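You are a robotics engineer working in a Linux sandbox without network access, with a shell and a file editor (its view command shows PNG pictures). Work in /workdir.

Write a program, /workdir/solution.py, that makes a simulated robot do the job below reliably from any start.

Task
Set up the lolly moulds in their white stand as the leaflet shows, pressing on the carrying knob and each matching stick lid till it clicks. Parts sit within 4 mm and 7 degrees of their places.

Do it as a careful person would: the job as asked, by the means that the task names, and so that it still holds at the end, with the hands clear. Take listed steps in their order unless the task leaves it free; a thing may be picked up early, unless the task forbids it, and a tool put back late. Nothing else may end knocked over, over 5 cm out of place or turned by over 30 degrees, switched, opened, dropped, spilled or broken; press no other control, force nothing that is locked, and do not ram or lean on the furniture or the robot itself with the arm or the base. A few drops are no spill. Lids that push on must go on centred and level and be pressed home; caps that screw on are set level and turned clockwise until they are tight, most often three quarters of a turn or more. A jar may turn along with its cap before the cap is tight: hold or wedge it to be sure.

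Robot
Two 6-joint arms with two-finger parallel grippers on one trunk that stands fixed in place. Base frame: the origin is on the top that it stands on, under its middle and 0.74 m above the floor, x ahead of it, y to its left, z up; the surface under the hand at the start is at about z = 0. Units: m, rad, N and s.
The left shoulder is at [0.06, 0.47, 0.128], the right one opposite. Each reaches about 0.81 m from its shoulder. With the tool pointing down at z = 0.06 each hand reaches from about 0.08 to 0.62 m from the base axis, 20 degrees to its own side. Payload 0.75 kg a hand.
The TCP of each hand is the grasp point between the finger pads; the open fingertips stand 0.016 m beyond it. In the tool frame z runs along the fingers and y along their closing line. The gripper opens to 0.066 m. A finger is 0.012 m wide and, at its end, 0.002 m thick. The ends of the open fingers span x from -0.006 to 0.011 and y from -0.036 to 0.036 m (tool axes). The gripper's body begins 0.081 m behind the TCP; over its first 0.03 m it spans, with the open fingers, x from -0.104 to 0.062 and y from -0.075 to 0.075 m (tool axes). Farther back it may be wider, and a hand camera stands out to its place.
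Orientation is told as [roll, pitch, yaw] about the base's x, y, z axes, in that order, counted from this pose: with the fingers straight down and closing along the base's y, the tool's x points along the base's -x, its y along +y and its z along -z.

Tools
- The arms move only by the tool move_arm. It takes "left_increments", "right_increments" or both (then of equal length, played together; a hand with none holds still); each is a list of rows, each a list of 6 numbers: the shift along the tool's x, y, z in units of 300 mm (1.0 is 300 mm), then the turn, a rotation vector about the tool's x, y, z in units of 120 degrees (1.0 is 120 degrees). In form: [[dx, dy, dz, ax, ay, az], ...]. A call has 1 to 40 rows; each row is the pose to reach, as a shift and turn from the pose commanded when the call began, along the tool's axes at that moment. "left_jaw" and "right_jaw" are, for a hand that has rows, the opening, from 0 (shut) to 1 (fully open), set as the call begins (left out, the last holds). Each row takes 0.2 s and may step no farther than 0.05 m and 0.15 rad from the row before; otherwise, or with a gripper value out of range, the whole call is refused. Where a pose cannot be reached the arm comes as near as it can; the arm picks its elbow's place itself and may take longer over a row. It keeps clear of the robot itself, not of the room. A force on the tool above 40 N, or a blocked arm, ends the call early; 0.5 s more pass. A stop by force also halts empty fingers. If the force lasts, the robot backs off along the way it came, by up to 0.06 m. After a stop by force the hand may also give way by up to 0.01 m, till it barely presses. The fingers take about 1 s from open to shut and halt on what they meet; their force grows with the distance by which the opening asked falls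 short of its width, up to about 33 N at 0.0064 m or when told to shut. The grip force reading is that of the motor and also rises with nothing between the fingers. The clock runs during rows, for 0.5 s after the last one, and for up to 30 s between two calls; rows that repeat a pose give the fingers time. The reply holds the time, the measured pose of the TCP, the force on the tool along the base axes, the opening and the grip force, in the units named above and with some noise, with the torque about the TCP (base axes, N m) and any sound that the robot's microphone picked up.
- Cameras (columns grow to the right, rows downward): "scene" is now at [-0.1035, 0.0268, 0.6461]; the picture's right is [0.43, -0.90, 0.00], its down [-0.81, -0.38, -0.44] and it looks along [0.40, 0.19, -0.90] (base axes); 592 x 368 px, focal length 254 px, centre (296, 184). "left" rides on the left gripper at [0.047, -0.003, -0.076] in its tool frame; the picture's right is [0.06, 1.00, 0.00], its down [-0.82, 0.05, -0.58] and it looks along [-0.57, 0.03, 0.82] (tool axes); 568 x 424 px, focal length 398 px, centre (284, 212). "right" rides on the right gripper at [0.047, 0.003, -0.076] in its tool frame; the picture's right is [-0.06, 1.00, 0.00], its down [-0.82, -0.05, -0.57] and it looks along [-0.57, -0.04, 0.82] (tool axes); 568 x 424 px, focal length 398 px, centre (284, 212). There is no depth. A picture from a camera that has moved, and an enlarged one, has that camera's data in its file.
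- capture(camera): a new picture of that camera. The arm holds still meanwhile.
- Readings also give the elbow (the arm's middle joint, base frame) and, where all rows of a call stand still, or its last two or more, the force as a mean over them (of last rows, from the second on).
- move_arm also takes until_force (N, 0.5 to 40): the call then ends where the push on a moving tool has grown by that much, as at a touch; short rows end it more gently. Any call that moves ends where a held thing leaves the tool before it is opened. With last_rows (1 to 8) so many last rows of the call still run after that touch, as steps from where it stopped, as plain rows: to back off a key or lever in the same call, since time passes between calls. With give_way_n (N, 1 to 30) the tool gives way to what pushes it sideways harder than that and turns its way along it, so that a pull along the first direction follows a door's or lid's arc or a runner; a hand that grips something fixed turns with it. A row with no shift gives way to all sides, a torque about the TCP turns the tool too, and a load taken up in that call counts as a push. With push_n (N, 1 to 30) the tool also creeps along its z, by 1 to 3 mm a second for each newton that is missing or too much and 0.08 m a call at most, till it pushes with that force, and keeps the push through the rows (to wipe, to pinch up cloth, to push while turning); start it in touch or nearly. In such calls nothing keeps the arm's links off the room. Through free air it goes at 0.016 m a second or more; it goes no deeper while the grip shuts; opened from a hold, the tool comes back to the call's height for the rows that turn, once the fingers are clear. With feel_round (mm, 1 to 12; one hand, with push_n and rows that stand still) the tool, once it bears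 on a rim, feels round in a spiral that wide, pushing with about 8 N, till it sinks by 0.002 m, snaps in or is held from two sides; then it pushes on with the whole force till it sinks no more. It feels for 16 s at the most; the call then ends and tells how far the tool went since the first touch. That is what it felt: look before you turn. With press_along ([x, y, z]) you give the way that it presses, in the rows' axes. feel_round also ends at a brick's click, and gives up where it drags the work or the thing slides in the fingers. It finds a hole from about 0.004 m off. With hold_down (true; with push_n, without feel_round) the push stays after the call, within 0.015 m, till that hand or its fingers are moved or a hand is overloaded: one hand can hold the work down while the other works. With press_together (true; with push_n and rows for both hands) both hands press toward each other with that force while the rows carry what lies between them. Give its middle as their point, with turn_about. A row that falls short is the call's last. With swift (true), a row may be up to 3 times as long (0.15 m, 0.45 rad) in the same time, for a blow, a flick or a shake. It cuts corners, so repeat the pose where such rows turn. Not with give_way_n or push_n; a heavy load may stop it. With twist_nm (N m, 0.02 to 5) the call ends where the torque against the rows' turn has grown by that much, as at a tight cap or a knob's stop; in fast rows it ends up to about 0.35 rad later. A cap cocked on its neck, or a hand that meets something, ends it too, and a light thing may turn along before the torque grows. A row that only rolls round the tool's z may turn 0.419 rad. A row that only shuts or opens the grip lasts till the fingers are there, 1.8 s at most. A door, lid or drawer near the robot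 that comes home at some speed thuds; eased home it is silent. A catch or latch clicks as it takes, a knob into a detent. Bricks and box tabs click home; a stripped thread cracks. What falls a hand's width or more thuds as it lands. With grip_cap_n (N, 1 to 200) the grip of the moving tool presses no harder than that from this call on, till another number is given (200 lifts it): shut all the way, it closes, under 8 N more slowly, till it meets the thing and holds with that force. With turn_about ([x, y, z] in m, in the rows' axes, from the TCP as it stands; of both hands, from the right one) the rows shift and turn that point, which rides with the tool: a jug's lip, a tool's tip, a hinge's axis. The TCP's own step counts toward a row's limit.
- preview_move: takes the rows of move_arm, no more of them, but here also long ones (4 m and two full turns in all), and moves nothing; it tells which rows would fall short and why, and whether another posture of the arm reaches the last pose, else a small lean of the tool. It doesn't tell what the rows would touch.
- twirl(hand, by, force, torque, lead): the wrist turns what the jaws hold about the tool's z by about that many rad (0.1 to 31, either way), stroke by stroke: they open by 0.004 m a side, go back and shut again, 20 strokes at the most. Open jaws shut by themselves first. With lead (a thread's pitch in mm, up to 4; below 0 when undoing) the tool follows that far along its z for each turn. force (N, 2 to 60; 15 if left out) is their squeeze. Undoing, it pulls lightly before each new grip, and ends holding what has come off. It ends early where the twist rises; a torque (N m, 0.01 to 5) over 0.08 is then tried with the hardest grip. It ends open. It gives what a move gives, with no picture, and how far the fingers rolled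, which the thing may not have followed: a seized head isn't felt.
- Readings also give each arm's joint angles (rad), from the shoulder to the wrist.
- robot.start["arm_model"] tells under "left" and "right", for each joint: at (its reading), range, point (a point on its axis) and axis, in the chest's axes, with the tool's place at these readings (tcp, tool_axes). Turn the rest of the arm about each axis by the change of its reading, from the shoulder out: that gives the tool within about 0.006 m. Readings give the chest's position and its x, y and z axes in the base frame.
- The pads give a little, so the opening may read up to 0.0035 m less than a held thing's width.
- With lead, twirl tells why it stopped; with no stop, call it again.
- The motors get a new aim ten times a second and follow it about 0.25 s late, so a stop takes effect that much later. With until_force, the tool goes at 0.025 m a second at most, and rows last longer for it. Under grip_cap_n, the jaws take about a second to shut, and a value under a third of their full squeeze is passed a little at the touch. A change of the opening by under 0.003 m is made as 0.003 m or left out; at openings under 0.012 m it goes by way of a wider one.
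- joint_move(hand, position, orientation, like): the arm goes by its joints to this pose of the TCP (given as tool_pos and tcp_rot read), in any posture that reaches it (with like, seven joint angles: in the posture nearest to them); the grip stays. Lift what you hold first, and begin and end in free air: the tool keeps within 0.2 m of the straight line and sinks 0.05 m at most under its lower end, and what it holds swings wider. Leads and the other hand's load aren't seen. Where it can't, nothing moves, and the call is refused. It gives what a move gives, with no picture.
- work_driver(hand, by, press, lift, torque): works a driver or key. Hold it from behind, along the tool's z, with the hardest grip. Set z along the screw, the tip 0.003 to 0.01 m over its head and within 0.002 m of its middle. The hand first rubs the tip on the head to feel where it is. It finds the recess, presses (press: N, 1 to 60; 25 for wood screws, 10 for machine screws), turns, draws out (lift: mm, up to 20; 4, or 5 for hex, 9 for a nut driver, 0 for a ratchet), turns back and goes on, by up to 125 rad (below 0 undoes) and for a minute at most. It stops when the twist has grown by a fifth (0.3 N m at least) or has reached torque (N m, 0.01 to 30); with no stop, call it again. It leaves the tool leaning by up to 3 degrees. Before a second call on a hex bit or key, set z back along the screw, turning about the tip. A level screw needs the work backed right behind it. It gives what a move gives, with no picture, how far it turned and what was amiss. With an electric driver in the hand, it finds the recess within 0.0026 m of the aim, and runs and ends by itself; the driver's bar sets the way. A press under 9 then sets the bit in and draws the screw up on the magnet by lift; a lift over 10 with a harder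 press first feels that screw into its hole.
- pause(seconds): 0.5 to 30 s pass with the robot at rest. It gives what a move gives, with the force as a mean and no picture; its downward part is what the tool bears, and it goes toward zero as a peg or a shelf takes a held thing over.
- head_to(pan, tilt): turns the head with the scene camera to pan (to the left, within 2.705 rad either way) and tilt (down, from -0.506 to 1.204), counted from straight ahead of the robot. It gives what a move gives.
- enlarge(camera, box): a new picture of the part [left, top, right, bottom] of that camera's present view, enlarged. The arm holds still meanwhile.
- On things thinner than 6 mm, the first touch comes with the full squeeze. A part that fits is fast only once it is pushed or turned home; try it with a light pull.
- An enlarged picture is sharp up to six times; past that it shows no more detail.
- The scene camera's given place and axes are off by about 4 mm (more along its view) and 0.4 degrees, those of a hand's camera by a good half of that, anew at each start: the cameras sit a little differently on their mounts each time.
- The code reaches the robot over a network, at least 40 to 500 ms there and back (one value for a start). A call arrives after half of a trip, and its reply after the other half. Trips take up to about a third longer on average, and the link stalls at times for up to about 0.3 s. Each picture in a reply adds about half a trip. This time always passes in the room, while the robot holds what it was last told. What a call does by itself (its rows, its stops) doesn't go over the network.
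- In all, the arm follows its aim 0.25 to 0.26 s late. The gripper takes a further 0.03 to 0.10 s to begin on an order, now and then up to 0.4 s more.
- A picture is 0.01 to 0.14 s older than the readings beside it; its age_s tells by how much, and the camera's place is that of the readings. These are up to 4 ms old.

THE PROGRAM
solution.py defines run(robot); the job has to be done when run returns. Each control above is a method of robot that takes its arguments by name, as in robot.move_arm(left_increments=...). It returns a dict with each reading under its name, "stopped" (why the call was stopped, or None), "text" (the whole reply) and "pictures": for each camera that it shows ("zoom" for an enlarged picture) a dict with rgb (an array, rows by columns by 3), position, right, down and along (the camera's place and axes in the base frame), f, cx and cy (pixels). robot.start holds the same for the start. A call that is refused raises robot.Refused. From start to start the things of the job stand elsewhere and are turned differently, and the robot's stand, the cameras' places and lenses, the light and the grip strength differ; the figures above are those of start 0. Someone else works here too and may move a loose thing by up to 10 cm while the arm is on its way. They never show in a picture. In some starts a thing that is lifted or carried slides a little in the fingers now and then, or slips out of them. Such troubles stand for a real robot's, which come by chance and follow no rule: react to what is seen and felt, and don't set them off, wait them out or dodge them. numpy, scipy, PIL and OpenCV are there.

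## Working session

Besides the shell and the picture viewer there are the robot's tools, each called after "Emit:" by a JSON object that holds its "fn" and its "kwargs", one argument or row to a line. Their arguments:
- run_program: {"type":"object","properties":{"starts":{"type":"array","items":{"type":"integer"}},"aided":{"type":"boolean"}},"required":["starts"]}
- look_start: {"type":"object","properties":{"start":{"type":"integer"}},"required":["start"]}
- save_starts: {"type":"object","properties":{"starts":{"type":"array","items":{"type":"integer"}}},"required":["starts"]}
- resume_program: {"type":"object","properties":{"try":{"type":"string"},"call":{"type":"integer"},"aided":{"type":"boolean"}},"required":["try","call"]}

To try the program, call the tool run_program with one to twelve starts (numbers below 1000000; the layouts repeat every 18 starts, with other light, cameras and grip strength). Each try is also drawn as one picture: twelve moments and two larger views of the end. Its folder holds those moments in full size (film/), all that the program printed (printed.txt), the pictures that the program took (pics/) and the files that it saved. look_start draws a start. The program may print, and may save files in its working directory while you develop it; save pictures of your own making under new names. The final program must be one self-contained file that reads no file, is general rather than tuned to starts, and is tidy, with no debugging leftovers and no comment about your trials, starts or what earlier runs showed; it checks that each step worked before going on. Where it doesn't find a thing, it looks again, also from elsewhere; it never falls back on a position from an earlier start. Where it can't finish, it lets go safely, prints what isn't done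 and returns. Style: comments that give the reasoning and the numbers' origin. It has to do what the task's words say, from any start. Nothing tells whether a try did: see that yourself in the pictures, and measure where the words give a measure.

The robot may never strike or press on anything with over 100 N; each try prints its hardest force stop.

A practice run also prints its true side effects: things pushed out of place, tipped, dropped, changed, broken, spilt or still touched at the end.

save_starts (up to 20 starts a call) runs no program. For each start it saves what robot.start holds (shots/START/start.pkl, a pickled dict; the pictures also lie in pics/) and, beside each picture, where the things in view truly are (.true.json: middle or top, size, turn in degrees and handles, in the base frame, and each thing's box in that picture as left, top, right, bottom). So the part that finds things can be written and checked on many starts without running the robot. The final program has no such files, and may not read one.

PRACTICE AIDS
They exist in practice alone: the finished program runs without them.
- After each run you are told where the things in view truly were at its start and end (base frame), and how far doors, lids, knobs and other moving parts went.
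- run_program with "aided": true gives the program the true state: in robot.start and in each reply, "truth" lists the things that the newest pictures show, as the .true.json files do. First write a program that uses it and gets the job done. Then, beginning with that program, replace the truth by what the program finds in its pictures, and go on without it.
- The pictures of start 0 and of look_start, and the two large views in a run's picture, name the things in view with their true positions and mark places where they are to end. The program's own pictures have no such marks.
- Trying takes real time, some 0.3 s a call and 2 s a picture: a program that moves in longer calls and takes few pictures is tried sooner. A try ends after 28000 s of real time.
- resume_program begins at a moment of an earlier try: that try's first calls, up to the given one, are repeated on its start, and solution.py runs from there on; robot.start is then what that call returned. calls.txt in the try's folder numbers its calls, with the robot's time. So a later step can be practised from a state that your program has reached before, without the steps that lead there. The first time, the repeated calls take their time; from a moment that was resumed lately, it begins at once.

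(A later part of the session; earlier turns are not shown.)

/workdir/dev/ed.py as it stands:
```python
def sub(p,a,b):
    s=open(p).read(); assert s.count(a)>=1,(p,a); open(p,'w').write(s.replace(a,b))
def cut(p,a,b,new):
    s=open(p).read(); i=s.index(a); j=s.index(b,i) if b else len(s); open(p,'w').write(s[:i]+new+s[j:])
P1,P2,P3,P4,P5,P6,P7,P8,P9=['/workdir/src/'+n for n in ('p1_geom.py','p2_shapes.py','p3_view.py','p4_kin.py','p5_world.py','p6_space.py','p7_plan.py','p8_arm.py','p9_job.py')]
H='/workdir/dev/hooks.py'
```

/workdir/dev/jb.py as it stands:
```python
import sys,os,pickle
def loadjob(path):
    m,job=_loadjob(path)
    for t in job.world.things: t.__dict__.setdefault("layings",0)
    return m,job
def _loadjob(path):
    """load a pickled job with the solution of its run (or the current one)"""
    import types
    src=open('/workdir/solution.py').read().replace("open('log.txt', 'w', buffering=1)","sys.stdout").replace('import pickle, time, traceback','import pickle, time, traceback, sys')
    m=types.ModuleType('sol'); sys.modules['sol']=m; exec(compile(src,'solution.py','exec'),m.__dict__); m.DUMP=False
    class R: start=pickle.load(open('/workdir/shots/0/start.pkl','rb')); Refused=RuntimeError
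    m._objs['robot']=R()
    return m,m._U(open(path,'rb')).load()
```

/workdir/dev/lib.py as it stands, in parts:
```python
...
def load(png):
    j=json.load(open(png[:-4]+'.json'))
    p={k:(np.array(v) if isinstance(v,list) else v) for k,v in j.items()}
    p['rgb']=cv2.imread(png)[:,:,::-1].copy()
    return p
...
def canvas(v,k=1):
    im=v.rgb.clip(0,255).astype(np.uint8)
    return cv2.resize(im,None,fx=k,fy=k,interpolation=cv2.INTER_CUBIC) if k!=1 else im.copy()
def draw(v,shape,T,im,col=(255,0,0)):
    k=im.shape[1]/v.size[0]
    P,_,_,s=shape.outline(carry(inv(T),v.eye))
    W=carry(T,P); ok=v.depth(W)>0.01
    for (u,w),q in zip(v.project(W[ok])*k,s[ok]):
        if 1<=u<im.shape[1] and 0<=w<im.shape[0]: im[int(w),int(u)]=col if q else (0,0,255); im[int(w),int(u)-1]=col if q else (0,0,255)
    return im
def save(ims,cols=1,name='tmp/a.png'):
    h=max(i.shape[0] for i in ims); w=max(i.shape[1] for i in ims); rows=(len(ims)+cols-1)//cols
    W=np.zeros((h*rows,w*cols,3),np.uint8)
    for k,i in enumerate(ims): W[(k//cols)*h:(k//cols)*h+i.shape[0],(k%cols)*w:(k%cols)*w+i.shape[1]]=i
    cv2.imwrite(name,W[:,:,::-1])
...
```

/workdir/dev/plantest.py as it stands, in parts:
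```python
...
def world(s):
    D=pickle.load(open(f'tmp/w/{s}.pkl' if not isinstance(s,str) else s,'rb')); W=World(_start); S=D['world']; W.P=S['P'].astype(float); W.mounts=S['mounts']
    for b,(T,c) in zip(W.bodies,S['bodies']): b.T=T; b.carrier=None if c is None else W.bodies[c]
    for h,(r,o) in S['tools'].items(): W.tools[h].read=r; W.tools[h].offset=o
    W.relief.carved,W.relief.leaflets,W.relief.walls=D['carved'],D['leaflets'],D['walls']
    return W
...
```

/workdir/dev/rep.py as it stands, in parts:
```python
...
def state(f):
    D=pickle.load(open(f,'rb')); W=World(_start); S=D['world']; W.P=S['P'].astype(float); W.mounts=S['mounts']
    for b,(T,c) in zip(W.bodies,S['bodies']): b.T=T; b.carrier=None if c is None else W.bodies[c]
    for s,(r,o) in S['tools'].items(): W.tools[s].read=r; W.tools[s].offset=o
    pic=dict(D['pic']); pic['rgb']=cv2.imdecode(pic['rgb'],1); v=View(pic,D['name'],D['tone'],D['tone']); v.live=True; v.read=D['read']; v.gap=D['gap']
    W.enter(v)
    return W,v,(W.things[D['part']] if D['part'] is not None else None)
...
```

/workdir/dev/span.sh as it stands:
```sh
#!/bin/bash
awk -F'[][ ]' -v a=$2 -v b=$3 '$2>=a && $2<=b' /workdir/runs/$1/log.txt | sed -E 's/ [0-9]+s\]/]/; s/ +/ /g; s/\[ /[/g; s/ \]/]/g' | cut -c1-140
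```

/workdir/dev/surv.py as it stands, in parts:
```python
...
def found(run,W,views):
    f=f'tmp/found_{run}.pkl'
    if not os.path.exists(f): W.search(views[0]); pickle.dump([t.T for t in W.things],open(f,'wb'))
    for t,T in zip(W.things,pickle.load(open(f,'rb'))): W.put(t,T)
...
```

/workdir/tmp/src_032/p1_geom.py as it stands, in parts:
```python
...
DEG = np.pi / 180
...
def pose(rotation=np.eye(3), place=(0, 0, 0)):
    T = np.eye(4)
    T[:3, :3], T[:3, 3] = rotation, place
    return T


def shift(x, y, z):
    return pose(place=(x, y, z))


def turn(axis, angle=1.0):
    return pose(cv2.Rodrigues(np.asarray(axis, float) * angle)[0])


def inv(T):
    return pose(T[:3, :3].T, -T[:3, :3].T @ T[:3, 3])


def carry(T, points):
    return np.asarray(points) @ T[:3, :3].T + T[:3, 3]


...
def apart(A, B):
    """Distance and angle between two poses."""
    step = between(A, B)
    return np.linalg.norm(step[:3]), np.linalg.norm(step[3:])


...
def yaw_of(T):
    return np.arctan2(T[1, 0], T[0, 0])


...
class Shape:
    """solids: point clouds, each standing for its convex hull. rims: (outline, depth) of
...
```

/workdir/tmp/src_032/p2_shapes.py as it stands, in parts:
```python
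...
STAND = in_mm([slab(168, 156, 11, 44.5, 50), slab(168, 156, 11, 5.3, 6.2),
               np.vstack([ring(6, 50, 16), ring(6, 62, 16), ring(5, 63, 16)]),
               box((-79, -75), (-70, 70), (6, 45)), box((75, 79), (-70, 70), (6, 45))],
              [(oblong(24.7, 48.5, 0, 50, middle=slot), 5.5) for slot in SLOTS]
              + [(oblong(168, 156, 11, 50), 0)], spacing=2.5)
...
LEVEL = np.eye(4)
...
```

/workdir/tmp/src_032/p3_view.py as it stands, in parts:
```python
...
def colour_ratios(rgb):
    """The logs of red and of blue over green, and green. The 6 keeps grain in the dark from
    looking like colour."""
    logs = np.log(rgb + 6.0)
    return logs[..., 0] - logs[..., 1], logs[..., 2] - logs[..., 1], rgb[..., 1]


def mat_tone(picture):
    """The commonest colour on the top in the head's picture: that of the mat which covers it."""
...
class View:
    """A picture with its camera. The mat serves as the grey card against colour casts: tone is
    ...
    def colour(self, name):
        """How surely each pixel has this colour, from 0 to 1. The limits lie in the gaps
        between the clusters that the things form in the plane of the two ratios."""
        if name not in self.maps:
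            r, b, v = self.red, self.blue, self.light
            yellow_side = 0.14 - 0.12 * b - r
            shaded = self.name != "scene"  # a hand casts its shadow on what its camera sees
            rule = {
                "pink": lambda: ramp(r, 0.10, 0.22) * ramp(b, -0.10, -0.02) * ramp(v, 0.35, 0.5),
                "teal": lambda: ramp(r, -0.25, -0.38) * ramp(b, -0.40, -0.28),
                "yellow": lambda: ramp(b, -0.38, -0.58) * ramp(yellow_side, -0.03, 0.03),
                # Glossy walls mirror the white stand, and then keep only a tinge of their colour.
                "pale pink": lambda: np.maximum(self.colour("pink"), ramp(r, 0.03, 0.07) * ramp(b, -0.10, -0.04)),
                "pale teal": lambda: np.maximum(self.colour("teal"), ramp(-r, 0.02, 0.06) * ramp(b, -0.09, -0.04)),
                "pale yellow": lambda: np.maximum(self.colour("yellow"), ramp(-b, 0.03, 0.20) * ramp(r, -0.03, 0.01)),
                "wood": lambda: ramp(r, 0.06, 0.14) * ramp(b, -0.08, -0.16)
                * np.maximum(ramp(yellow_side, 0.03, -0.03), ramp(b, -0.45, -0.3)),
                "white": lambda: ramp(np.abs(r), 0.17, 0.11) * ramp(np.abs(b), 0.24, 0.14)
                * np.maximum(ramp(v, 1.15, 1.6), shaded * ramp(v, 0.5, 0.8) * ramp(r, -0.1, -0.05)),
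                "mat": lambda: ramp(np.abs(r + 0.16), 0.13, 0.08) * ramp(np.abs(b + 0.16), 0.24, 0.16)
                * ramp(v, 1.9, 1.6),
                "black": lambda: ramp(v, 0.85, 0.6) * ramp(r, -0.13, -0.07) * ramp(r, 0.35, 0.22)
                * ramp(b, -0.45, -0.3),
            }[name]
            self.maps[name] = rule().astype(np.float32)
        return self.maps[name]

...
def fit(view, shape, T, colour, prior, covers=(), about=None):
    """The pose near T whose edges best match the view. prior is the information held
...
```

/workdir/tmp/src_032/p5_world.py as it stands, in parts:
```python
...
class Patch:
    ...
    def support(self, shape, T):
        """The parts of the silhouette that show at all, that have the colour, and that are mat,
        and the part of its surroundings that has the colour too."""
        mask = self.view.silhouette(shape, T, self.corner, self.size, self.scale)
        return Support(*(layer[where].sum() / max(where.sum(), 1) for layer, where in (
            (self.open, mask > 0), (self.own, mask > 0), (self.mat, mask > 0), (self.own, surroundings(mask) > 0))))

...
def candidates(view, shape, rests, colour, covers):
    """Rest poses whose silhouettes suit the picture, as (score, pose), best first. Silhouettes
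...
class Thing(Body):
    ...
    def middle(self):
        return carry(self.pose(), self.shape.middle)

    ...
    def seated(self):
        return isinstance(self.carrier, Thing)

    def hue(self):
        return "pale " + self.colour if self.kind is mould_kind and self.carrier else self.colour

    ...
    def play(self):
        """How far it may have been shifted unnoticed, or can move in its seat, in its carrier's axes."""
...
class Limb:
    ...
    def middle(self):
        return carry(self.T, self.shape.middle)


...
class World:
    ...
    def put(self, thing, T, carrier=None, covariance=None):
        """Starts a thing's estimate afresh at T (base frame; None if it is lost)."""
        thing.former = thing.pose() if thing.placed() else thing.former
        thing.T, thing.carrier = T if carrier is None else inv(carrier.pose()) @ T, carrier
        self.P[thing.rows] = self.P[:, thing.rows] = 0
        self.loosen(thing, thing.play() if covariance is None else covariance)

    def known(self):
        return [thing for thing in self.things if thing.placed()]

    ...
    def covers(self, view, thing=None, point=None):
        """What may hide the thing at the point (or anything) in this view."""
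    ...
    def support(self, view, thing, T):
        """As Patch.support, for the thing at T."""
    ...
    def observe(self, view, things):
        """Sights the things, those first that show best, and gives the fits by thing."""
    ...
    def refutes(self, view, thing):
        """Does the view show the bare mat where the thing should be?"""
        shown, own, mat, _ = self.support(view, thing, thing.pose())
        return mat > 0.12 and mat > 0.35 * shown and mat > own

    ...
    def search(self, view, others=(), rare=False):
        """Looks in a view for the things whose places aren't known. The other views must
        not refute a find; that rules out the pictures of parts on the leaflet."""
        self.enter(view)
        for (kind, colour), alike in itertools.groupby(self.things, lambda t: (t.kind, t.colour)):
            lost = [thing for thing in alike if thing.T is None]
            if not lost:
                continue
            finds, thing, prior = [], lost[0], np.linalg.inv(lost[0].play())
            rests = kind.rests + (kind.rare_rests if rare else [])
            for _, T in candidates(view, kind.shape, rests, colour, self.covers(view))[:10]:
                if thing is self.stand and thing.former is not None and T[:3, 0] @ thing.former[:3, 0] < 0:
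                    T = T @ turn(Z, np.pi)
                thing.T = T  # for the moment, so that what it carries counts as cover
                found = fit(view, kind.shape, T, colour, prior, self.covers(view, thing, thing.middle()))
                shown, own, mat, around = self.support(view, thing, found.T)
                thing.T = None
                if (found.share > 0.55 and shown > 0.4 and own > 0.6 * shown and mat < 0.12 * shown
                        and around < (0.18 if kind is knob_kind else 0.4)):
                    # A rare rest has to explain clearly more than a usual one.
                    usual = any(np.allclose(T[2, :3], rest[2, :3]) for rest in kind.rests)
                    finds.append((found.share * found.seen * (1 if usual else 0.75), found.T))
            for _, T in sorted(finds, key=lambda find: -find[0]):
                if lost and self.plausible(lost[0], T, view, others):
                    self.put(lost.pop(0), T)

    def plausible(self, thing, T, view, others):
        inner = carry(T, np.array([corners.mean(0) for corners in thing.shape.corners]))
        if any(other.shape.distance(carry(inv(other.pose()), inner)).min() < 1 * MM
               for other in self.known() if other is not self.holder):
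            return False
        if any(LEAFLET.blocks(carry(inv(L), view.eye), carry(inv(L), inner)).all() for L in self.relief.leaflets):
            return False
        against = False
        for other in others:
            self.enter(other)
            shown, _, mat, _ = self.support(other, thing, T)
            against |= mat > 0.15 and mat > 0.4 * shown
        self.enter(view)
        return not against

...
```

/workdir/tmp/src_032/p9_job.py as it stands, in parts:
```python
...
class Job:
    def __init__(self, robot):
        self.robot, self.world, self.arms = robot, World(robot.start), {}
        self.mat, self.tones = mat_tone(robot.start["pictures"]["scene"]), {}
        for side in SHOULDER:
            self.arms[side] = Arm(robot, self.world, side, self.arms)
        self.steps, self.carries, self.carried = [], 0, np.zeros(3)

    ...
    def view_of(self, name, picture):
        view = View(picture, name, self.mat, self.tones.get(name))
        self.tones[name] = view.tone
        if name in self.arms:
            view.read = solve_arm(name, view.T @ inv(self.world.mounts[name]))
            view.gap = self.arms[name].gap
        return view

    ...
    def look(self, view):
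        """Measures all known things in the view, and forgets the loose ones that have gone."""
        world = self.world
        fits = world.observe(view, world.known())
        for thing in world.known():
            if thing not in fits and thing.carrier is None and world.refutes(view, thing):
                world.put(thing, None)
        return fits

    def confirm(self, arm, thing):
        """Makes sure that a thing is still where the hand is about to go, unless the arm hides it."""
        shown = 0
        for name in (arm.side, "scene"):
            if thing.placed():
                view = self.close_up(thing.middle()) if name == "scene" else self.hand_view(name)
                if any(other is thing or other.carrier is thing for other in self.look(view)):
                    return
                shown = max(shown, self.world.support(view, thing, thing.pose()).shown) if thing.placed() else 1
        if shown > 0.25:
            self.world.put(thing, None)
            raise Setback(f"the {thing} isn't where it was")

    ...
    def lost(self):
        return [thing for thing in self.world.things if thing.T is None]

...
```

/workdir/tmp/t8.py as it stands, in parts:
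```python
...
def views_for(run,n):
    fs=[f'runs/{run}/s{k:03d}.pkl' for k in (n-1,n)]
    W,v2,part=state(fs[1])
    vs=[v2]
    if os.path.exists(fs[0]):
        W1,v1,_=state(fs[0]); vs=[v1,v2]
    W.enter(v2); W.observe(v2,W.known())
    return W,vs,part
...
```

```bash
cd /workdir; cat > tmp/t3.py <<'E'
import sys; sys.path[:0]=['dev']
from rep import *
ims=[]
for k in (185,222,986,996,1000,1002):
    W,v,part=state(f'runs/032_start202/s{k:03d}.pkl')
    if W.stand.T is not None:
        print(k,'support',np.round(W.support(v,W.stand,W.stand.pose()),2), 'tone',np.round(v.tone,2), W.stand.T[:3,3]*1000, yaw_of(W.stand.T)/DEG)
    im=canvas(v)
    if W.stand.T is not None: draw(v,STAND,W.stand.pose(),im,(255,0,0))
    m=np.dstack([v.colour('white'),v.colour('mat'),0*v.colour('mat')])*255
    ims.append(np.hstack([cv2.resize(im,(480,358)),cv2.resize(m.astype(np.uint8),(480,358))]))
save(ims,2)
E
OMP_NUM_THREADS=1 python3 tmp/t3.py
```

```text
185 support [0.34 0.01 0.25 0.  ] tone [  0.03  -0.25 111.14] [357.41 173.18  -0.23] 90.6713166975089
222 support [0.32 0.01 0.26 0.  ] tone [  0.03  -0.26 107.35] [355.35 178.35  -0.05] 91.50640115487633
986 support [0.18 0.04 0.13 0.  ] tone [  0.04  -0.22 116.41] [344.64 200.59  -0.18] 87.45609807960282
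1002 support [0.55 0.41 0.03 0.08] tone [-0.08 -0.24 81.61] [349.89 192.43  -0.  ] -2.8641808011819507
```

View /workdir/tmp/a.png

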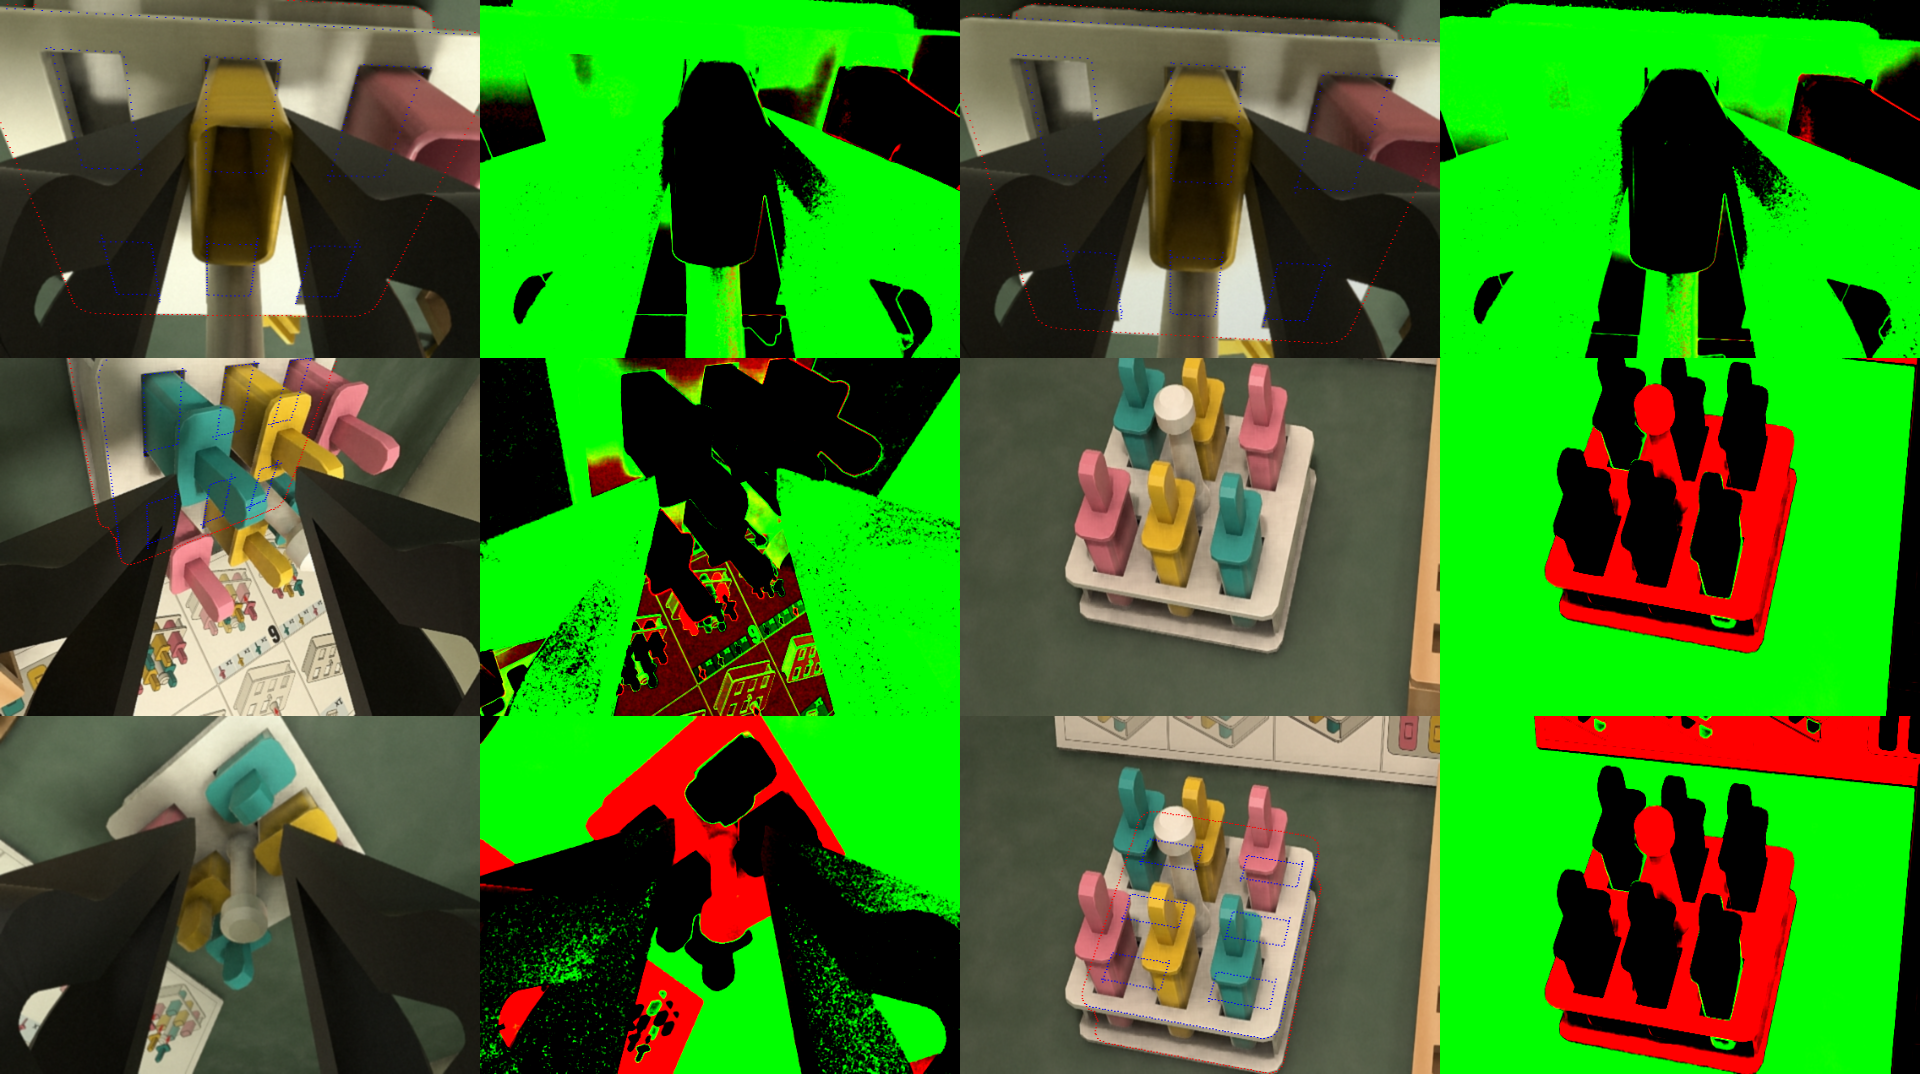

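```bash
cd /workdir; cat > tmp/t4.py <<'E'
import sys; sys.path[:0]=['dev']
from lib import *
for run in sys.argv[1:]:
    T={}
    for f in sorted(glob.glob(f'runs/{run}/s[0-9]*.pkl'),key=lambda f:int(os.path.basename(f)[1:-4]))[:420]:
        D=pickle.load(open(f,'rb')); T.setdefault(D['name'],[]).append(D['tone'])
    print(run,end=' ')
    for n in ('scene','left','right'):
        a=np.array(T[n]); print(n[0],'r',np.percentile(a[:,0],[0,10,50,90,100]),'b',np.percentile(a[:,1],[0,50,100]),'g',np.percentile(a[:,2],[0,50,100]).round(),end='\n             ')
    print()
E
OMP_NUM_THREADS=1 python3 tmp/t4.py 032_start20{0,1,2,3,4,5,6,7} | cut -c1-140
cat > tmp/t5.py <<'E'
import sys; sys.path[:0]=['dev']
from rep import *
for k in (990,995,996,998,1000):
    W,v,part=state(f'runs/032_start202/s{k}.pkl'); thing=W.stand; kind=thing.kind; colour='white'; prior=np.linalg.inv(thing.play()); print(k)
    for sc,T in candidates(v,kind.shape,kind.rests,colour,W.covers(v))[:5]:
      for T in (T,T@turn(Z,np.pi)):
        thing.T=T; found=fit(v,kind.shape,T,colour,prior,W.covers(v,thing,thing.middle())); s=W.support(v,thing,found.T); thing.T=None
        print('  %.2f'%sc,(T[:3,3]*1000).round(),round(yaw_of(T)/DEG),'share %.2f seen %.3f'%(found.share,found.seen),np.round(s,2),(found.T[:3,3]*1000).round())
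E
OMP_NUM_THREADS=1 python3 tmp/t5.py
```

```text
032_start200 s r [-0.14 -0.14 -0.13 -0.12 -0.12] b [-0.31 -0.28 -0.25] g [65. 77. 88.]
             l r [-0.11 -0.1  -0.1  -0.09 -0.06] b [-0.31 -0.28 -0.23] g [ 68. 103. 140.]
             r r [-0.12 -0.12 -0.11 -0.09 -0.09] b [-0.31 -0.27 -0.24] g [ 79.  97. 119.]
             
032_start201 s r [-0.05 -0.05 -0.05 -0.04 -0.04] b [-0.29 -0.27 -0.26] g [66. 73. 80.]
             l r [-0.1  -0.09 -0.08 -0.07 -0.07] b [-0.27 -0.25 -0.23] g [ 72.  92. 125.]
             r r [-0.14 -0.13 -0.12  0.02  0.03] b [-0.29 -0.25 -0.21] g [ 73.  92. 120.]
             
032_start202 s r [-0.09 -0.08 -0.08 -0.08 -0.07] b [-0.27 -0.24 -0.22] g [68. 81. 99.]
             l r [-0.15 -0.15 -0.14 -0.13  0.03] b [-0.28 -0.24 -0.22] g [ 70. 100. 147.]
             r r [-0.13 -0.12 -0.11 -0.09  0.03] b [-0.27 -0.24 -0.21] g [ 82. 106. 141.]
             
032_start203 s r [-0.11 -0.11 -0.11 -0.1  -0.1 ] b [-0.32 -0.29 -0.27] g [55. 63. 72.]
             l r [-0.12 -0.12 -0.11 -0.1  -0.09] b [-0.26 -0.22 -0.2 ] g [ 63.  86. 127.]
             r r [-0.21 -0.21 -0.2  -0.17 -0.04] b [-0.24 -0.21 -0.18] g [ 63.  87. 121.]
             
032_start204 s r [-0.12 -0.11 -0.11 -0.11 -0.1 ] b [-0.24 -0.22 -0.2 ] g [72. 89. 98.]
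             l r [-0.12 -0.12 -0.11 -0.1  -0.09] b [-0.23 -0.2  -0.18] g [ 80.  97. 141.]
             r r [-0.14 -0.14 -0.12 -0.11 -0.11] b [-0.24 -0.22 -0.2 ] g [ 80. 105. 133.]
             
032_start205 s r [-0.11 -0.11 -0.11 -0.1  -0.1 ] b [-0.26 -0.23 -0.21] g [59. 66. 79.]
             l r [-0.13 -0.12 -0.11 -0.1  -0.09] b [-0.25 -0.21 -0.18] g [ 55.  81. 120.]
             r r [-0.13 -0.13 -0.11 -0.1  -0.09] b [-0.27 -0.22 -0.2 ] g [ 66.  81. 109.]
             
032_start206 s r [-0.11 -0.11 -0.11 -0.1  -0.1 ] b [-0.24 -0.22 -0.2 ] g [59. 68. 77.]
             l r [-0.11 -0.11 -0.1  -0.09 -0.08] b [-0.26 -0.21 -0.18] g [ 66.  89. 129.]
             r r [-0.09 -0.09 -0.08 -0.07 -0.06] b [-0.23 -0.21 -0.18] g [ 74.  93. 136.]
             
032_start207 s r [-0.14 -0.14 -0.14 -0.13 -0.13] b [-0.23 -0.22 -0.21] g [57. 66. 71.]
             l r [-0.17 -0.16 -0.15 -0.14 -0.13] b [-0.25 -0.2  -0.17] g [55. 79. 99.]
             r r [-0.15 -0.15 -0.15 -0.12 -0.1 ] b [-0.26 -0.22 -0.18] g [56. 84. 96.]
             
990
  0.31 [700.  38.   0.] 0 share 0.61 seen 0.323 [0.76 0.73 0.01 0.44] [703.  35.   0.]
  0.31 [700.  38.   0.] 180 share 0.62 seen 0.328 [0.76 0.72 0.01 0.44] [703.  35.   0.]
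  0.28 [703.  40.   0.] 80 share 0.38 seen 0.300 [0.78 0.73 0.01 0.48] [701.  41.  -0.]
  0.28 [703.  40.   0.] -100 share 0.39 seen 0.302 [0.78 0.73 0.01 0.48] [701.  41.  -0.]
  0.27 [740.  45.   0.] 90 share 0.46 seen 0.435 [0.88 0.79 0.01 0.51] [744.  45.   0.]
  0.27 [740.  45.   0.] -90 share 0.46 seen 0.417 [0.88 0.79 0.01 0.51] [743.  45.   0.]
  0.27 [705.  28.   0.] 170 share 0.60 seen 0.302 [0.77 0.73 0.01 0.45] [704.  34.   0.]
  0.27 [705.  28.   0.] -10 share 0.64 seen 0.378 [0.77 0.73 0.   0.45] [704.  34.   0.]
  0.26 [ 825. -153.    0.] 90 share 0.13 seen 0.138 [0.94 0.93 0.   0.74] [ 827. -154.    0.]
  0.26 [ 825. -153.    0.] -90 share 0.12 seen 0.135 [0.94 0.93 0.   0.74] [ 827. -154.    0.]
995
  0.31 [ 624. -482.    0.] 90 share 0.29 seen 0.280 [0.81 0.77 0.   0.65] [ 624. -482.    0.]
  0.31 [ 624. -482.    0.] -90 share 0.28 seen 0.305 [0.81 0.77 0.   0.64] [ 623. -481.   -0.]
  0.26 [701.  36.   0.] 0 share 0.54 seen 0.485 [0.88 0.8  0.01 0.55] [698.  35.  -0.]
  0.26 [701.  36.   0.] 180 share 0.53 seen 0.463 [0.88 0.8  0.01 0.55] [698.  35.  -0.]
  0.26 [ 825. -152.    0.] 90 share 0.10 seen 0.115 [0.94 0.93 0.   0.72] [ 827. -151.    0.]
  0.26 [ 825. -152.    0.] -90 share 0.10 seen 0.118 [0.94 0.93 0.   0.72] [ 827. -152.    0.]
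  0.25 [ 626. -478.    0.] 0 share 0.29 seen 0.278 [0.84 0.76 0.   0.61] [ 622. -481.   -0.]
  0.25 [ 626. -478.    0.] 180 share 0.29 seen 0.278 [0.84 0.76 0.   0.61] [ 622. -481.   -0.]
996
998
1000
  0.30 [343. 198.   0.] 90 share 0.99 seen 0.585 [0.36 0.35 0.   0.  ] [344. 199.   0.]
  0.30 [343. 198.   0.] -90 share 0.99 seen 0.585 [0.36 0.34 0.   0.  ] [344. 199.   0.]
  0.27 [351. 195.   0.] 0 share 0.64 seen 0.492 [0.46 0.35 0.01 0.03] [350. 192.  -0.]
  0.27 [351. 195.   0.] 180 share 0.65 seen 0.495 [0.45 0.35 0.01 0.03] [350. 192.  -0.]
```

```bash
cd /workdir; grep -lE "stand has gone|stand isn't|stand LOST" runs/0{2[5-9],3*}_*/log.txt | tr '\n' ' '; cat > tmp/e2.py <<'E'
import sys; sys.path[:0]=['dev']
from ed import *
sub(P9,'''        self.mat, self.tones = mat_tone(robot.start["pictures"]["scene"]), {}
''','''        self.mat, self.tones = mat_tone(robot.start["pictures"]["scene"]), collections.defaultdict(list)
''')
sub(P9,'''        view = View(picture, name, self.mat, self.tones.get(name))
        self.tones[name] = view.tone
''','''        # The cameras' casts differ by nearly as much as the mat does from white in shadow,
        # so each is expected to keep the cast that it has mostly had.
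        tones = self.tones[name] or [self.mat]
        view = View(picture, name, (*np.median(tones, axis=0)[:2], self.mat[2]), tones[-1])
        self.tones[name].append(view.tone)
''')
sub(P9,'''            if thing not in fits and thing.carrier is None and world.refutes(view, thing):
''','''            if thing.carrier is None and not any(other.rides_on(thing) for other in fits) and world.refutes(view, thing):
''')
sub(P9,'''                if any(other is thing or other.carrier is thing for other in self.look(view)):''','''                if any(other.rides_on(thing) for other in self.look(view)):''')
sub(P5,'''    def hue(self):''','''    def rides_on(self, thing):
        """Is it that thing itself, or seated on it?"""
        return self is thing or self.seated() and self.carrier.rides_on(thing)

    def hue(self):''')
sub(P3,'''                "mat": lambda''','''                "any part": lambda: np.max([self.colour(own) for own in ("white", "pink", "teal", "yellow")], axis=0),
                "mat": lambda''')
cut(P5,'''            finds, thing, prior = [], lost[0]''','''    def plausible(''','''            finds, thing, prior = [], lost[0], np.linalg.inv(lost[0].play())
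            rests, shape, colours = kind.rests + (kind.rare_rests if rare else []), kind.shape, colour
            laden = any(other.carrier is thing for other in self.things)
            if laden:  # the parts hide most of the stand, so it is sought together with them
                thing.T, colours = LEVEL, "any part"
                shape = Shape([carry(other.pose(), corners) for other in self.things if other.rides_on(thing)
                               for corners in other.shape.corners], spacing=1.0)
                thing.T = None
            if thing is self.stand and thing.former is not None:  # of its two like ends, the same is taken as before
                rests = [T if T[:3, 0] @ thing.former[:3, 0] > 0 else turn(Z, np.pi) @ T for T in rests]
            for _, T in candidates(view, shape, rests, colours, self.covers(view))[:10]:
                thing.T = T  # for the moment, so that what it carries counts as cover
                found = fit(view, kind.shape, T, colour, prior, self.covers(view, thing, thing.middle()))
                shown, own, mat, around = self.support(view, thing, found.T)
                thing.T = None
                least_share, least_shown = (0.75, 0.2) if laden else (0.55, 0.4)
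                if (found.share > least_share and shown > least_shown and own > 0.6 * shown and mat < 0.12 * shown
                        and around < (0.18 if kind is knob_kind else 0.4)):
                    # A rare rest has to explain clearly more than a usual one.
                    usual = any(np.allclose(T[2, :3], rest[2, :3]) for rest in kind.rests)
                    finds.append((found.share * found.seen * (1 if usual else 0.75), found.T))
            for _, T in sorted(finds, key=lambda find: -find[0]):
                if lost and self.plausible(lost[0], T, view, others):
                    self.put(lost.pop(0), T)

''')
E
python3 tmp/e2.py; awk 'length>120' src/p*.py
cat > tmp/t6.py <<'E'
# laden stand: forget it and search again, in the recorded head views
import sys; sys.path[:0]=['dev']
from rep import *
import time
for run in sys.argv[1:]:
    fs=sorted(glob.glob(f'runs/{run}/o*_scene.jpg'),key=lambda f:int(os.path.basename(f)[1:].split('_')[0]))
    ks=[int(os.path.basename(f)[1:].split('_')[0]) for f in fs if cv2.imread(f).shape[1]>1000]
    ks=[k for k in ks if k<980][1::2]; out=''
    for k in ks:
        W,v,part=state(f'runs/{run}/s{k:03d}.pkl')
        if W.stand.T is None: continue
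        W.observe(v,W.known()); T=W.stand.T.copy(); n=sum(t.rides_on(W.stand) for t in W.things)-1
        others=[t for t in W.things if t.T is None]; W.things=[t for t in W.things if t not in others]
        W.put(W.stand,None); t0=time.time(); W.search(v,rare=True)
        if W.stand.T is None: out+=f' {n}:none'
        else: d,a=apart(T,W.stand.T); out+=f' {n}:ok' if d<0.004 and a<2*DEG else f' {n}:BAD({k},{d*1000:.0f},{a/DEG:.0f})'
    print(run,out,'%.1fs'%(time.time()-t0),flush=True)
E
export OMP_NUM_THREADS=1; (python3 tmp/t6.py 032_start20{0,1,2,3,4,5} > tmp/t6a.txt 2>&1 &); python3 tmp/t6.py 032_start20{6,7,8,9} 032_start21{0,1}; sleep 8; cat tmp/t6a.txt
```

```text
runs/026_start20/log.txt runs/026_start30/log.txt runs/026_start37/log.txt runs/028_start45/log.txt runs/028_start47/log.txt runs/032_start202/log.txt             if thing.carrier is None and not any(other.rides_on(thing) for other in fits) and world.refutes(view, thing):
032_start206  1:ok 3:ok 5:ok 7:ok 9:ok 11:ok 12:ok 3.1s
032_start207  1:ok 3:ok 5:ok 7:none 9:ok 11:ok 13:ok 4.6s
032_start208  1:ok 3:ok 5:ok 7:ok 9:ok 11:ok 13:ok 4.4s
032_start209  1:ok 3:ok 5:ok 6:ok 8:ok 10:ok 12:ok 13:none 5.8s
032_start210  1:ok 3:ok 5:ok 7:ok 9:ok 11:ok 13:ok 3.7s
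032_start211  1:ok 3:ok 5:ok 7:ok 9:ok 11:ok 13:ok 5.0s
032_start200  1:ok 2:ok 4:ok 6:ok 8:ok 9:ok 9:ok 11:none 13:ok 6.5s
032_start201  1:ok 3:ok 5:none 7:none 9:ok 11:ok 12:ok 13:ok 4.6s
032_start202  1:ok 4:ok 6:ok 8:ok 9:ok 10:ok 11:ok 12:ok 4.9s
032_start203  0:ok 2:ok 4:ok 6:ok 8:ok 10:ok 12:ok 4.3s
032_start204  1:ok 3:ok 5:ok 7:ok 9:ok 11:ok 13:ok 3.8s
```

```bash
cd /workdir; python3 - <<'E'
import sys; sys.path[:0]=['dev']
from ed import *
sub(P9,'''            if thing.carrier is None and not any(other.rides_on(thing) for other in fits) and world.refutes(view, thing):
''','''            seen = any(other.rides_on(thing) for other in fits)
            if thing.carrier is None and not seen and world.refutes(view, thing):
''')
E
grep -hE "stand has gone|stand isn't|search.*white stand" runs/026_start{20,30,37}/log.txt runs/028_start4{5,7}/log.txt | cut -c1-120 | head -20
cat > tmp/t7.py <<'E'
import sys; sys.path[:0]=['dev']
from rep import *
for run in sys.argv[1:]:
    fs=sorted(glob.glob(f'runs/{run}/s[0-9]*.pkl'),key=lambda f:int(os.path.basename(f)[1:-4]))[:430]
    D0=[pickle.load(open(f,'rb')) for f in fs[:12]]
    mat=np.median([D['tone'] for D in D0 if D['name']=='scene'],axis=0)
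    tones=collections.defaultdict(list); old=collections.defaultdict(list)
    for f in fs:
        D=pickle.load(open(f,'rb')); n=D['name']; pic=dict(D['pic']); pic['rgb']=cv2.imdecode(pic['rgb'],1)
        t=tones[n] or [mat]; v=View(pic,n,(*np.median(t,axis=0)[:2],mat[2]),t[-1]); tones[n].append(v.tone); old[n].append(D['tone'])
    print(run,end=' ')
    for n in ('left','right'):
        a,o=np.array(tones[n]),np.array(old[n]); d=np.abs(a-o)
        print(n[0],'r',np.percentile(a[:,0],[0,50,100]),'old',np.percentile(o[:,0],[0,100]),'dr>.02:',(d[:,0]>.02).sum(),'dg>10%:',(d[:,2]>.1*o[:,2]).sum(),'of',len(a),end=' | ')
    print(flush=True)
E
cat > tmp/t8.py <<'E'
import sys; sys.path[:0]=['dev']
from rep import *
for k in (990,995,996,998,1000):
    W,v,part=state(f'runs/032_start202/s{k}.pkl'); W.stand.former=shift(.3,.2,0)@turn(Z,87*DEG); W.search(v,rare=True); print(k,None if W.stand.T is None else ((W.stand.T[:3,3]*1000).round(),round(yaw_of(W.stand.T)/DEG)))
E
export OMP_NUM_THREADS=1; (python3 tmp/t7.py 032_start20{0,1,2,3,4,5} > tmp/t6a.txt 2>&1 &); python3 tmp/t7.py 032_start20{6,7,8,9} 032_start21{0,1}; python3 tmp/t8.py; sleep 3; cat tmp/t6a.txt
```

```text
[367 752s]    search scene [('white stand', False), ('yellow mould', False)]
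[372 769s]    search scene [('white stand', False), ('yellow mould', False), ('pink lid', array([244., -96.,  16.]))]
[373 774s]    search scene [('white stand', False), ('yellow mould', False)]
[375 778s]    search left [('white stand', False), ('yellow mould', False)]
[377 786s]    search left [('white stand', False), ('yellow mould', False)]
[379 796s]    search left [('white stand', False), ('yellow mould', False)]
[382 808s]    search right [('white stand', False), ('yellow mould', False)]
[384 814s]    search right [('white stand', False), ('yellow mould', False)]
[386 820s]    search right [('white stand', False), ('yellow mould', False)]
[388 826s]    search scene [('white stand', False), ('yellow mould', False)]
[390 831s]    search left [('white stand', False), ('yellow mould', False)]
[392 838s]    search left [('white stand', False), ('yellow mould', False)]
[394 850s]    search left [('white stand', False), ('yellow mould', False)]
[397 867s]    search right [('white stand', False), ('yellow mould', False)]
[399 874s]    search right [('white stand', False), ('yellow mould', False)]
[401 883s]    search right [('white stand', False), ('yellow mould', False)]
[403 893s]    search scene [('white stand', False), ('yellow mould', False)]
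[405 900s]    search left [('white stand', False), ('yellow mould', False)]
[407 906s]    search left [('white stand', False), ('yellow mould', False)]
[409 916s]    search left [('white stand', False), ('yellow mould', False)]
032_start206 l r [-0.11 -0.1  -0.09] old [-0.11 -0.08] dr>.02: 0 dg>10%: 6 of 120 | r r [-0.09 -0.08 -0.06] old [-0.09 -0.06] dr>.02: 0 dg>10%: 3 of 56 | 
032_start207 l r [-0.17 -0.15 -0.13] old [-0.17 -0.13] dr>.02: 0 dg>10%: 21 of 89 | r r [-0.16 -0.14 -0.11] old [-0.15 -0.1 ] dr>.02: 9 dg>10%: 22 of 99 | 
032_start208 l r [-0.11 -0.1  -0.08] old [-0.11 -0.08] dr>.02: 0 dg>10%: 0 of 116 | r r [-0.11 -0.1  -0.08] old [-0.11 -0.08] dr>.02: 0 dg>10%: 6 of 39 | 
032_start209 l r [-0.11 -0.1  -0.08] old [-0.11 -0.08] dr>.02: 0 dg>10%: 8 of 119 | r r [-0.09 -0.07 -0.06] old [-0.09 -0.06] dr>.02: 0 dg>10%: 0 of 45 | 
032_start210 l r [-0.1  -0.09 -0.08] old [-0.1  -0.08] dr>.02: 0 dg>10%: 0 of 103 | r r [-0.11 -0.1  -0.07] old [-0.11 -0.07] dr>.02: 0 dg>10%: 9 of 91 | 
032_start211 l r [-0.13 -0.12 -0.1 ] old [-0.13 -0.1 ] dr>.02: 0 dg>10%: 21 of 130 | r r [-0.11 -0.09 -0.08] old [-0.11 -0.08] dr>.02: 0 dg>10%: 1 of 48 | 
990 (array([343., 201.,   0.]), 87)
995 (array([344., 201.,   0.]), 87)
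996 (array([344., 201.,   0.]), 87)
998 (array([344., 200.,  -0.]), 87)
1000 (array([344., 199.,   0.]), 87)
032_start200 l r [-0.11 -0.1  -0.06] old [-0.11 -0.06] dr>.02: 0 dg>10%: 9 of 150 | r r [-0.12 -0.11 -0.09] old [-0.12 -0.09] dr>.02: 0 dg>10%: 0 of 53 | 
032_start201 l r [-0.1  -0.08 -0.07] old [-0.1  -0.07] dr>.02: 0 dg>10%: 0 of 113 | r r [-0.14 -0.12 -0.1 ] old [-0.14  0.03] dr>.02: 11 dg>10%: 13 of 75 | 
032_start202 l r [-0.16 -0.14 -0.12] old [-0.15  0.03] dr>.02: 9 dg>10%: 12 of 213 | r r [-0.13 -0.11 -0.09] old [-0.13  0.03] dr>.02: 3 dg>10%: 6 of 78 | 
032_start203 l r [-0.12 -0.11 -0.1 ] old [-0.12 -0.09] dr>.02: 1 dg>10%: 14 of 119 | r r [-0.21 -0.2  -0.17] old [-0.21 -0.04] dr>.02: 3 dg>10%: 8 of 47 | 
032_start204 l r [-0.12 -0.11 -0.09] old [-0.12 -0.09] dr>.02: 0 dg>10%: 2 of 117 | r r [-0.14 -0.12 -0.11] old [-0.14 -0.11] dr>.02: 0 dg>10%: 1 of 62 | 
032_start205 l r [-0.13 -0.11 -0.09] old [-0.13 -0.09] dr>.02: 0 dg>10%: 0 of 137 | r r [-0.13 -0.11 -0.09] old [-0.13 -0.09] dr>.02: 0 dg>10%: 0 of 45 | 
```

```bash
cd /workdir; cat > tmp/t9.py <<'E'
import sys; sys.path[:0]=['dev']
from rep import *
import jb
def score(f,tone):
    W,v,part=state(f)
    r,b,g=colour_ratios(v.rgb); v.tone=tone; v.red,v.blue,v.light,v.maps=r-tone[0]-.16,b-tone[1]-.12,v.rgb.max(2)/tone[2],{}
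    fits=W.observe(v,W.known()); ref=[t for t in W.known() if t not in fits and t.carrier is None and W.refutes(v,t)]
    return len(fits),W.stand in fits,fits[part].share if part in fits else 0,len(ref)
for run in sys.argv[1:]:
    fs=sorted(glob.glob(f'runs/{run}/s[0-9]*.pkl'),key=lambda f:int(os.path.basename(f)[1:-4]))[:400]
    m,job=jb.loadjob(sorted(glob.glob(f'runs/{run}/j*.pkl'))[0]); mat=job.mat
    tones=collections.defaultdict(list); R=[]
    for f in fs:
        D=pickle.load(open(f,'rb')); n=D['name']; pic=dict(D['pic']); pic['rgb']=cv2.imdecode(pic['rgb'],1)
        t=tones[n] or [job.tones[n]]; v=View(pic,n,(*np.median(t,axis=0)[:2],mat[2]),t[-1]); tones[n].append(v.tone)
        d=np.abs(np.array(v.tone)-D['tone'])
        if d[0]>.02 or d[2]>.1*D['tone'][2]: R.append((score(f,D['tone']),score(f,v.tone)))
    R=np.array(R,float).reshape(-1,2,4)
    print(run,len(R),'old',R[:,0].sum(0),'new',R[:,1].sum(0),flush=True)
E
export OMP_NUM_THREADS=1; (python3 tmp/t9.py 032_start20{0,1,2,3,4,5} > tmp/t6a.txt 2>&1 &); python3 tmp/t9.py 032_start20{6,7,8,9} 032_start21{0,1}; sleep 25; cat tmp/t6a.txt
```

```text
032_start206 0 old [0. 0. 0. 0.] new [0. 0. 0. 0.]
032_start207 7 old [31.   6.   5.9  0. ] new [31.   6.   5.8  0. ]
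032_start208 0 old [0. 0. 0. 0.] new [0. 0. 0. 0.]
032_start209 0 old [0. 0. 0. 0.] new [0. 0. 0. 0.]
032_start210 0 old [0. 0. 0. 0.] new [0. 0. 0. 0.]
032_start211 0 old [0. 0. 0. 0.] new [0. 0. 0. 0.]
032_start200 1 old [4.  1.  0.9 0. ] new [4.  1.  0.9 0. ]
032_start201 11 old [29.  0. 10.  0.] new [37.   3.  10.1  0. ]
032_start202 12 old [32.   0.  10.1  4. ] new [51.  7. 10.  0.]
032_start203 5 old [25.   2.   4.8  0. ] new [29.   2.   4.8  0. ]
032_start204 0 old [0. 0. 0. 0.] new [0. 0. 0. 0.]
```

```bash
cd /workdir; for r in runs/032_start2{00,01,03,04,05,06,07,08,09,10,11}; do echo "$(basename $r): $(grep -E "SETBACK|LAY|CARRY" $r/log.txt | sed -E 's/ [0-9]+s\]/]/; s/SETBACK //; s/\(stopped in row [0-9]+ \((left|right) hand\)//' | cut -c1-75 | tr '\n' ';')"; done; dev/span.sh 032_start202 1389 1412 | cut -c1-150 | grep -v "look"
```

```text
032_start200: [114] CARRY caL(z92 w28 a0 c0.0) [ 0. -0.  0.];[582] a move of the right arm ended early : the held thing left the tool; t;[596] the teal lid has been moved;[926] CARRY caL(z92 w28 a0 c0.0) [ 0.  0. -0.];
032_start201: [811] CARRY caR(z92 w28 a15 c0.4) [0. 0. 0.];[916] CARRY caR(z92 w28 a15 c0.4) [-0. -0. -0.];
032_start203: [34] a move of the right arm ended early : the held thing left the tool; th;
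032_start204: [490] the stick of the yellow lid has met something;
032_start205: [756] the yellow lid has swung between the pads;
032_start206: [711] LAY yellow lid;
032_start207: [243] the yellow mould has swung between the pads;
032_start208: 
032_start209: [268] CARRY caL(z92 w28 a0 c0.0) [ 0.1 -0.   0. ];[754] CARRY caL(z92 w28 a0 c0.0) [-0.1  0.  -0. ];
032_start210: 
032_start211: [521] the fingers shut to 29 mm on the yellow lid;
[1389] search right [('teal lid', array([490., 133., 29.])), ('pink lid', False)]
[1389] pink lid piR(z-27 w11 a90 c1.9) [140. -105. 14.]
[1390] mv r len 320 err [0.6 0.3 1.3] 0.2deg F [1. 7.5 0.3]
[1392] mv r len 55 err [0.3 -1.8 1.7] 0.2deg F [0.5 0.9 2.8]
[1394] mv r len 3 err [-0.5 -0.3 -0.7] 0.3deg F [-0.2 1.3 2.6]
[1395] reply stopped in row 6 (right hand): the force on the tool passed its limit at 40 N (the readings are from after the stop); the comma
[1395] SETBACK a move of the right arm ended early (stopped in row 6 (right hand): the force on the tool passed its limit at 40 N (the readi
[1396] mv r len 66 err [1.5 0.7 5.8] 1.0deg F [1.1 -0.9 -4.5]
[1400] search scene [('teal lid', array([108., 99., 64.])), ('pink lid', array([410., 31., 17.]))]
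[1400] pink lid piR(z-42 w11 a90 c1.1) [138. -104. 18.]
[1401] mv r len 28 err [-0.8 2.9 6.] 1.2deg F [1.1 6.7 -0.1]
[1403] mv r len 65 err [1.1 -1. 2.6] 0.5deg F [0.1 1.1 2.5]
[1405] mv r len 5 err [0.1 0. -0.8] 0.2deg F [-1.2 -4.9 0.]
[1406] reply stopped in row 6 (right hand): the force on the tool passed its limit at 43 N (the readings are from after the stop); the comma
[1406] SETBACK a move of the right arm ended early (stopped in row 6 (right hand): the force on the tool passed its limit at 43 N (the readi
[1407] mv r len 79 err [0.7 1.4 4.7] 0.7deg F [0.1 -0.5 -3.7]
[1411] pink lid piR(z2 w54 a90 c2.0) [140. -97. 17.]
[1412] mv r len 44 err [1.2 2.7 5.8] 1.0deg F [-2.2 -6.2 -1.4]
```

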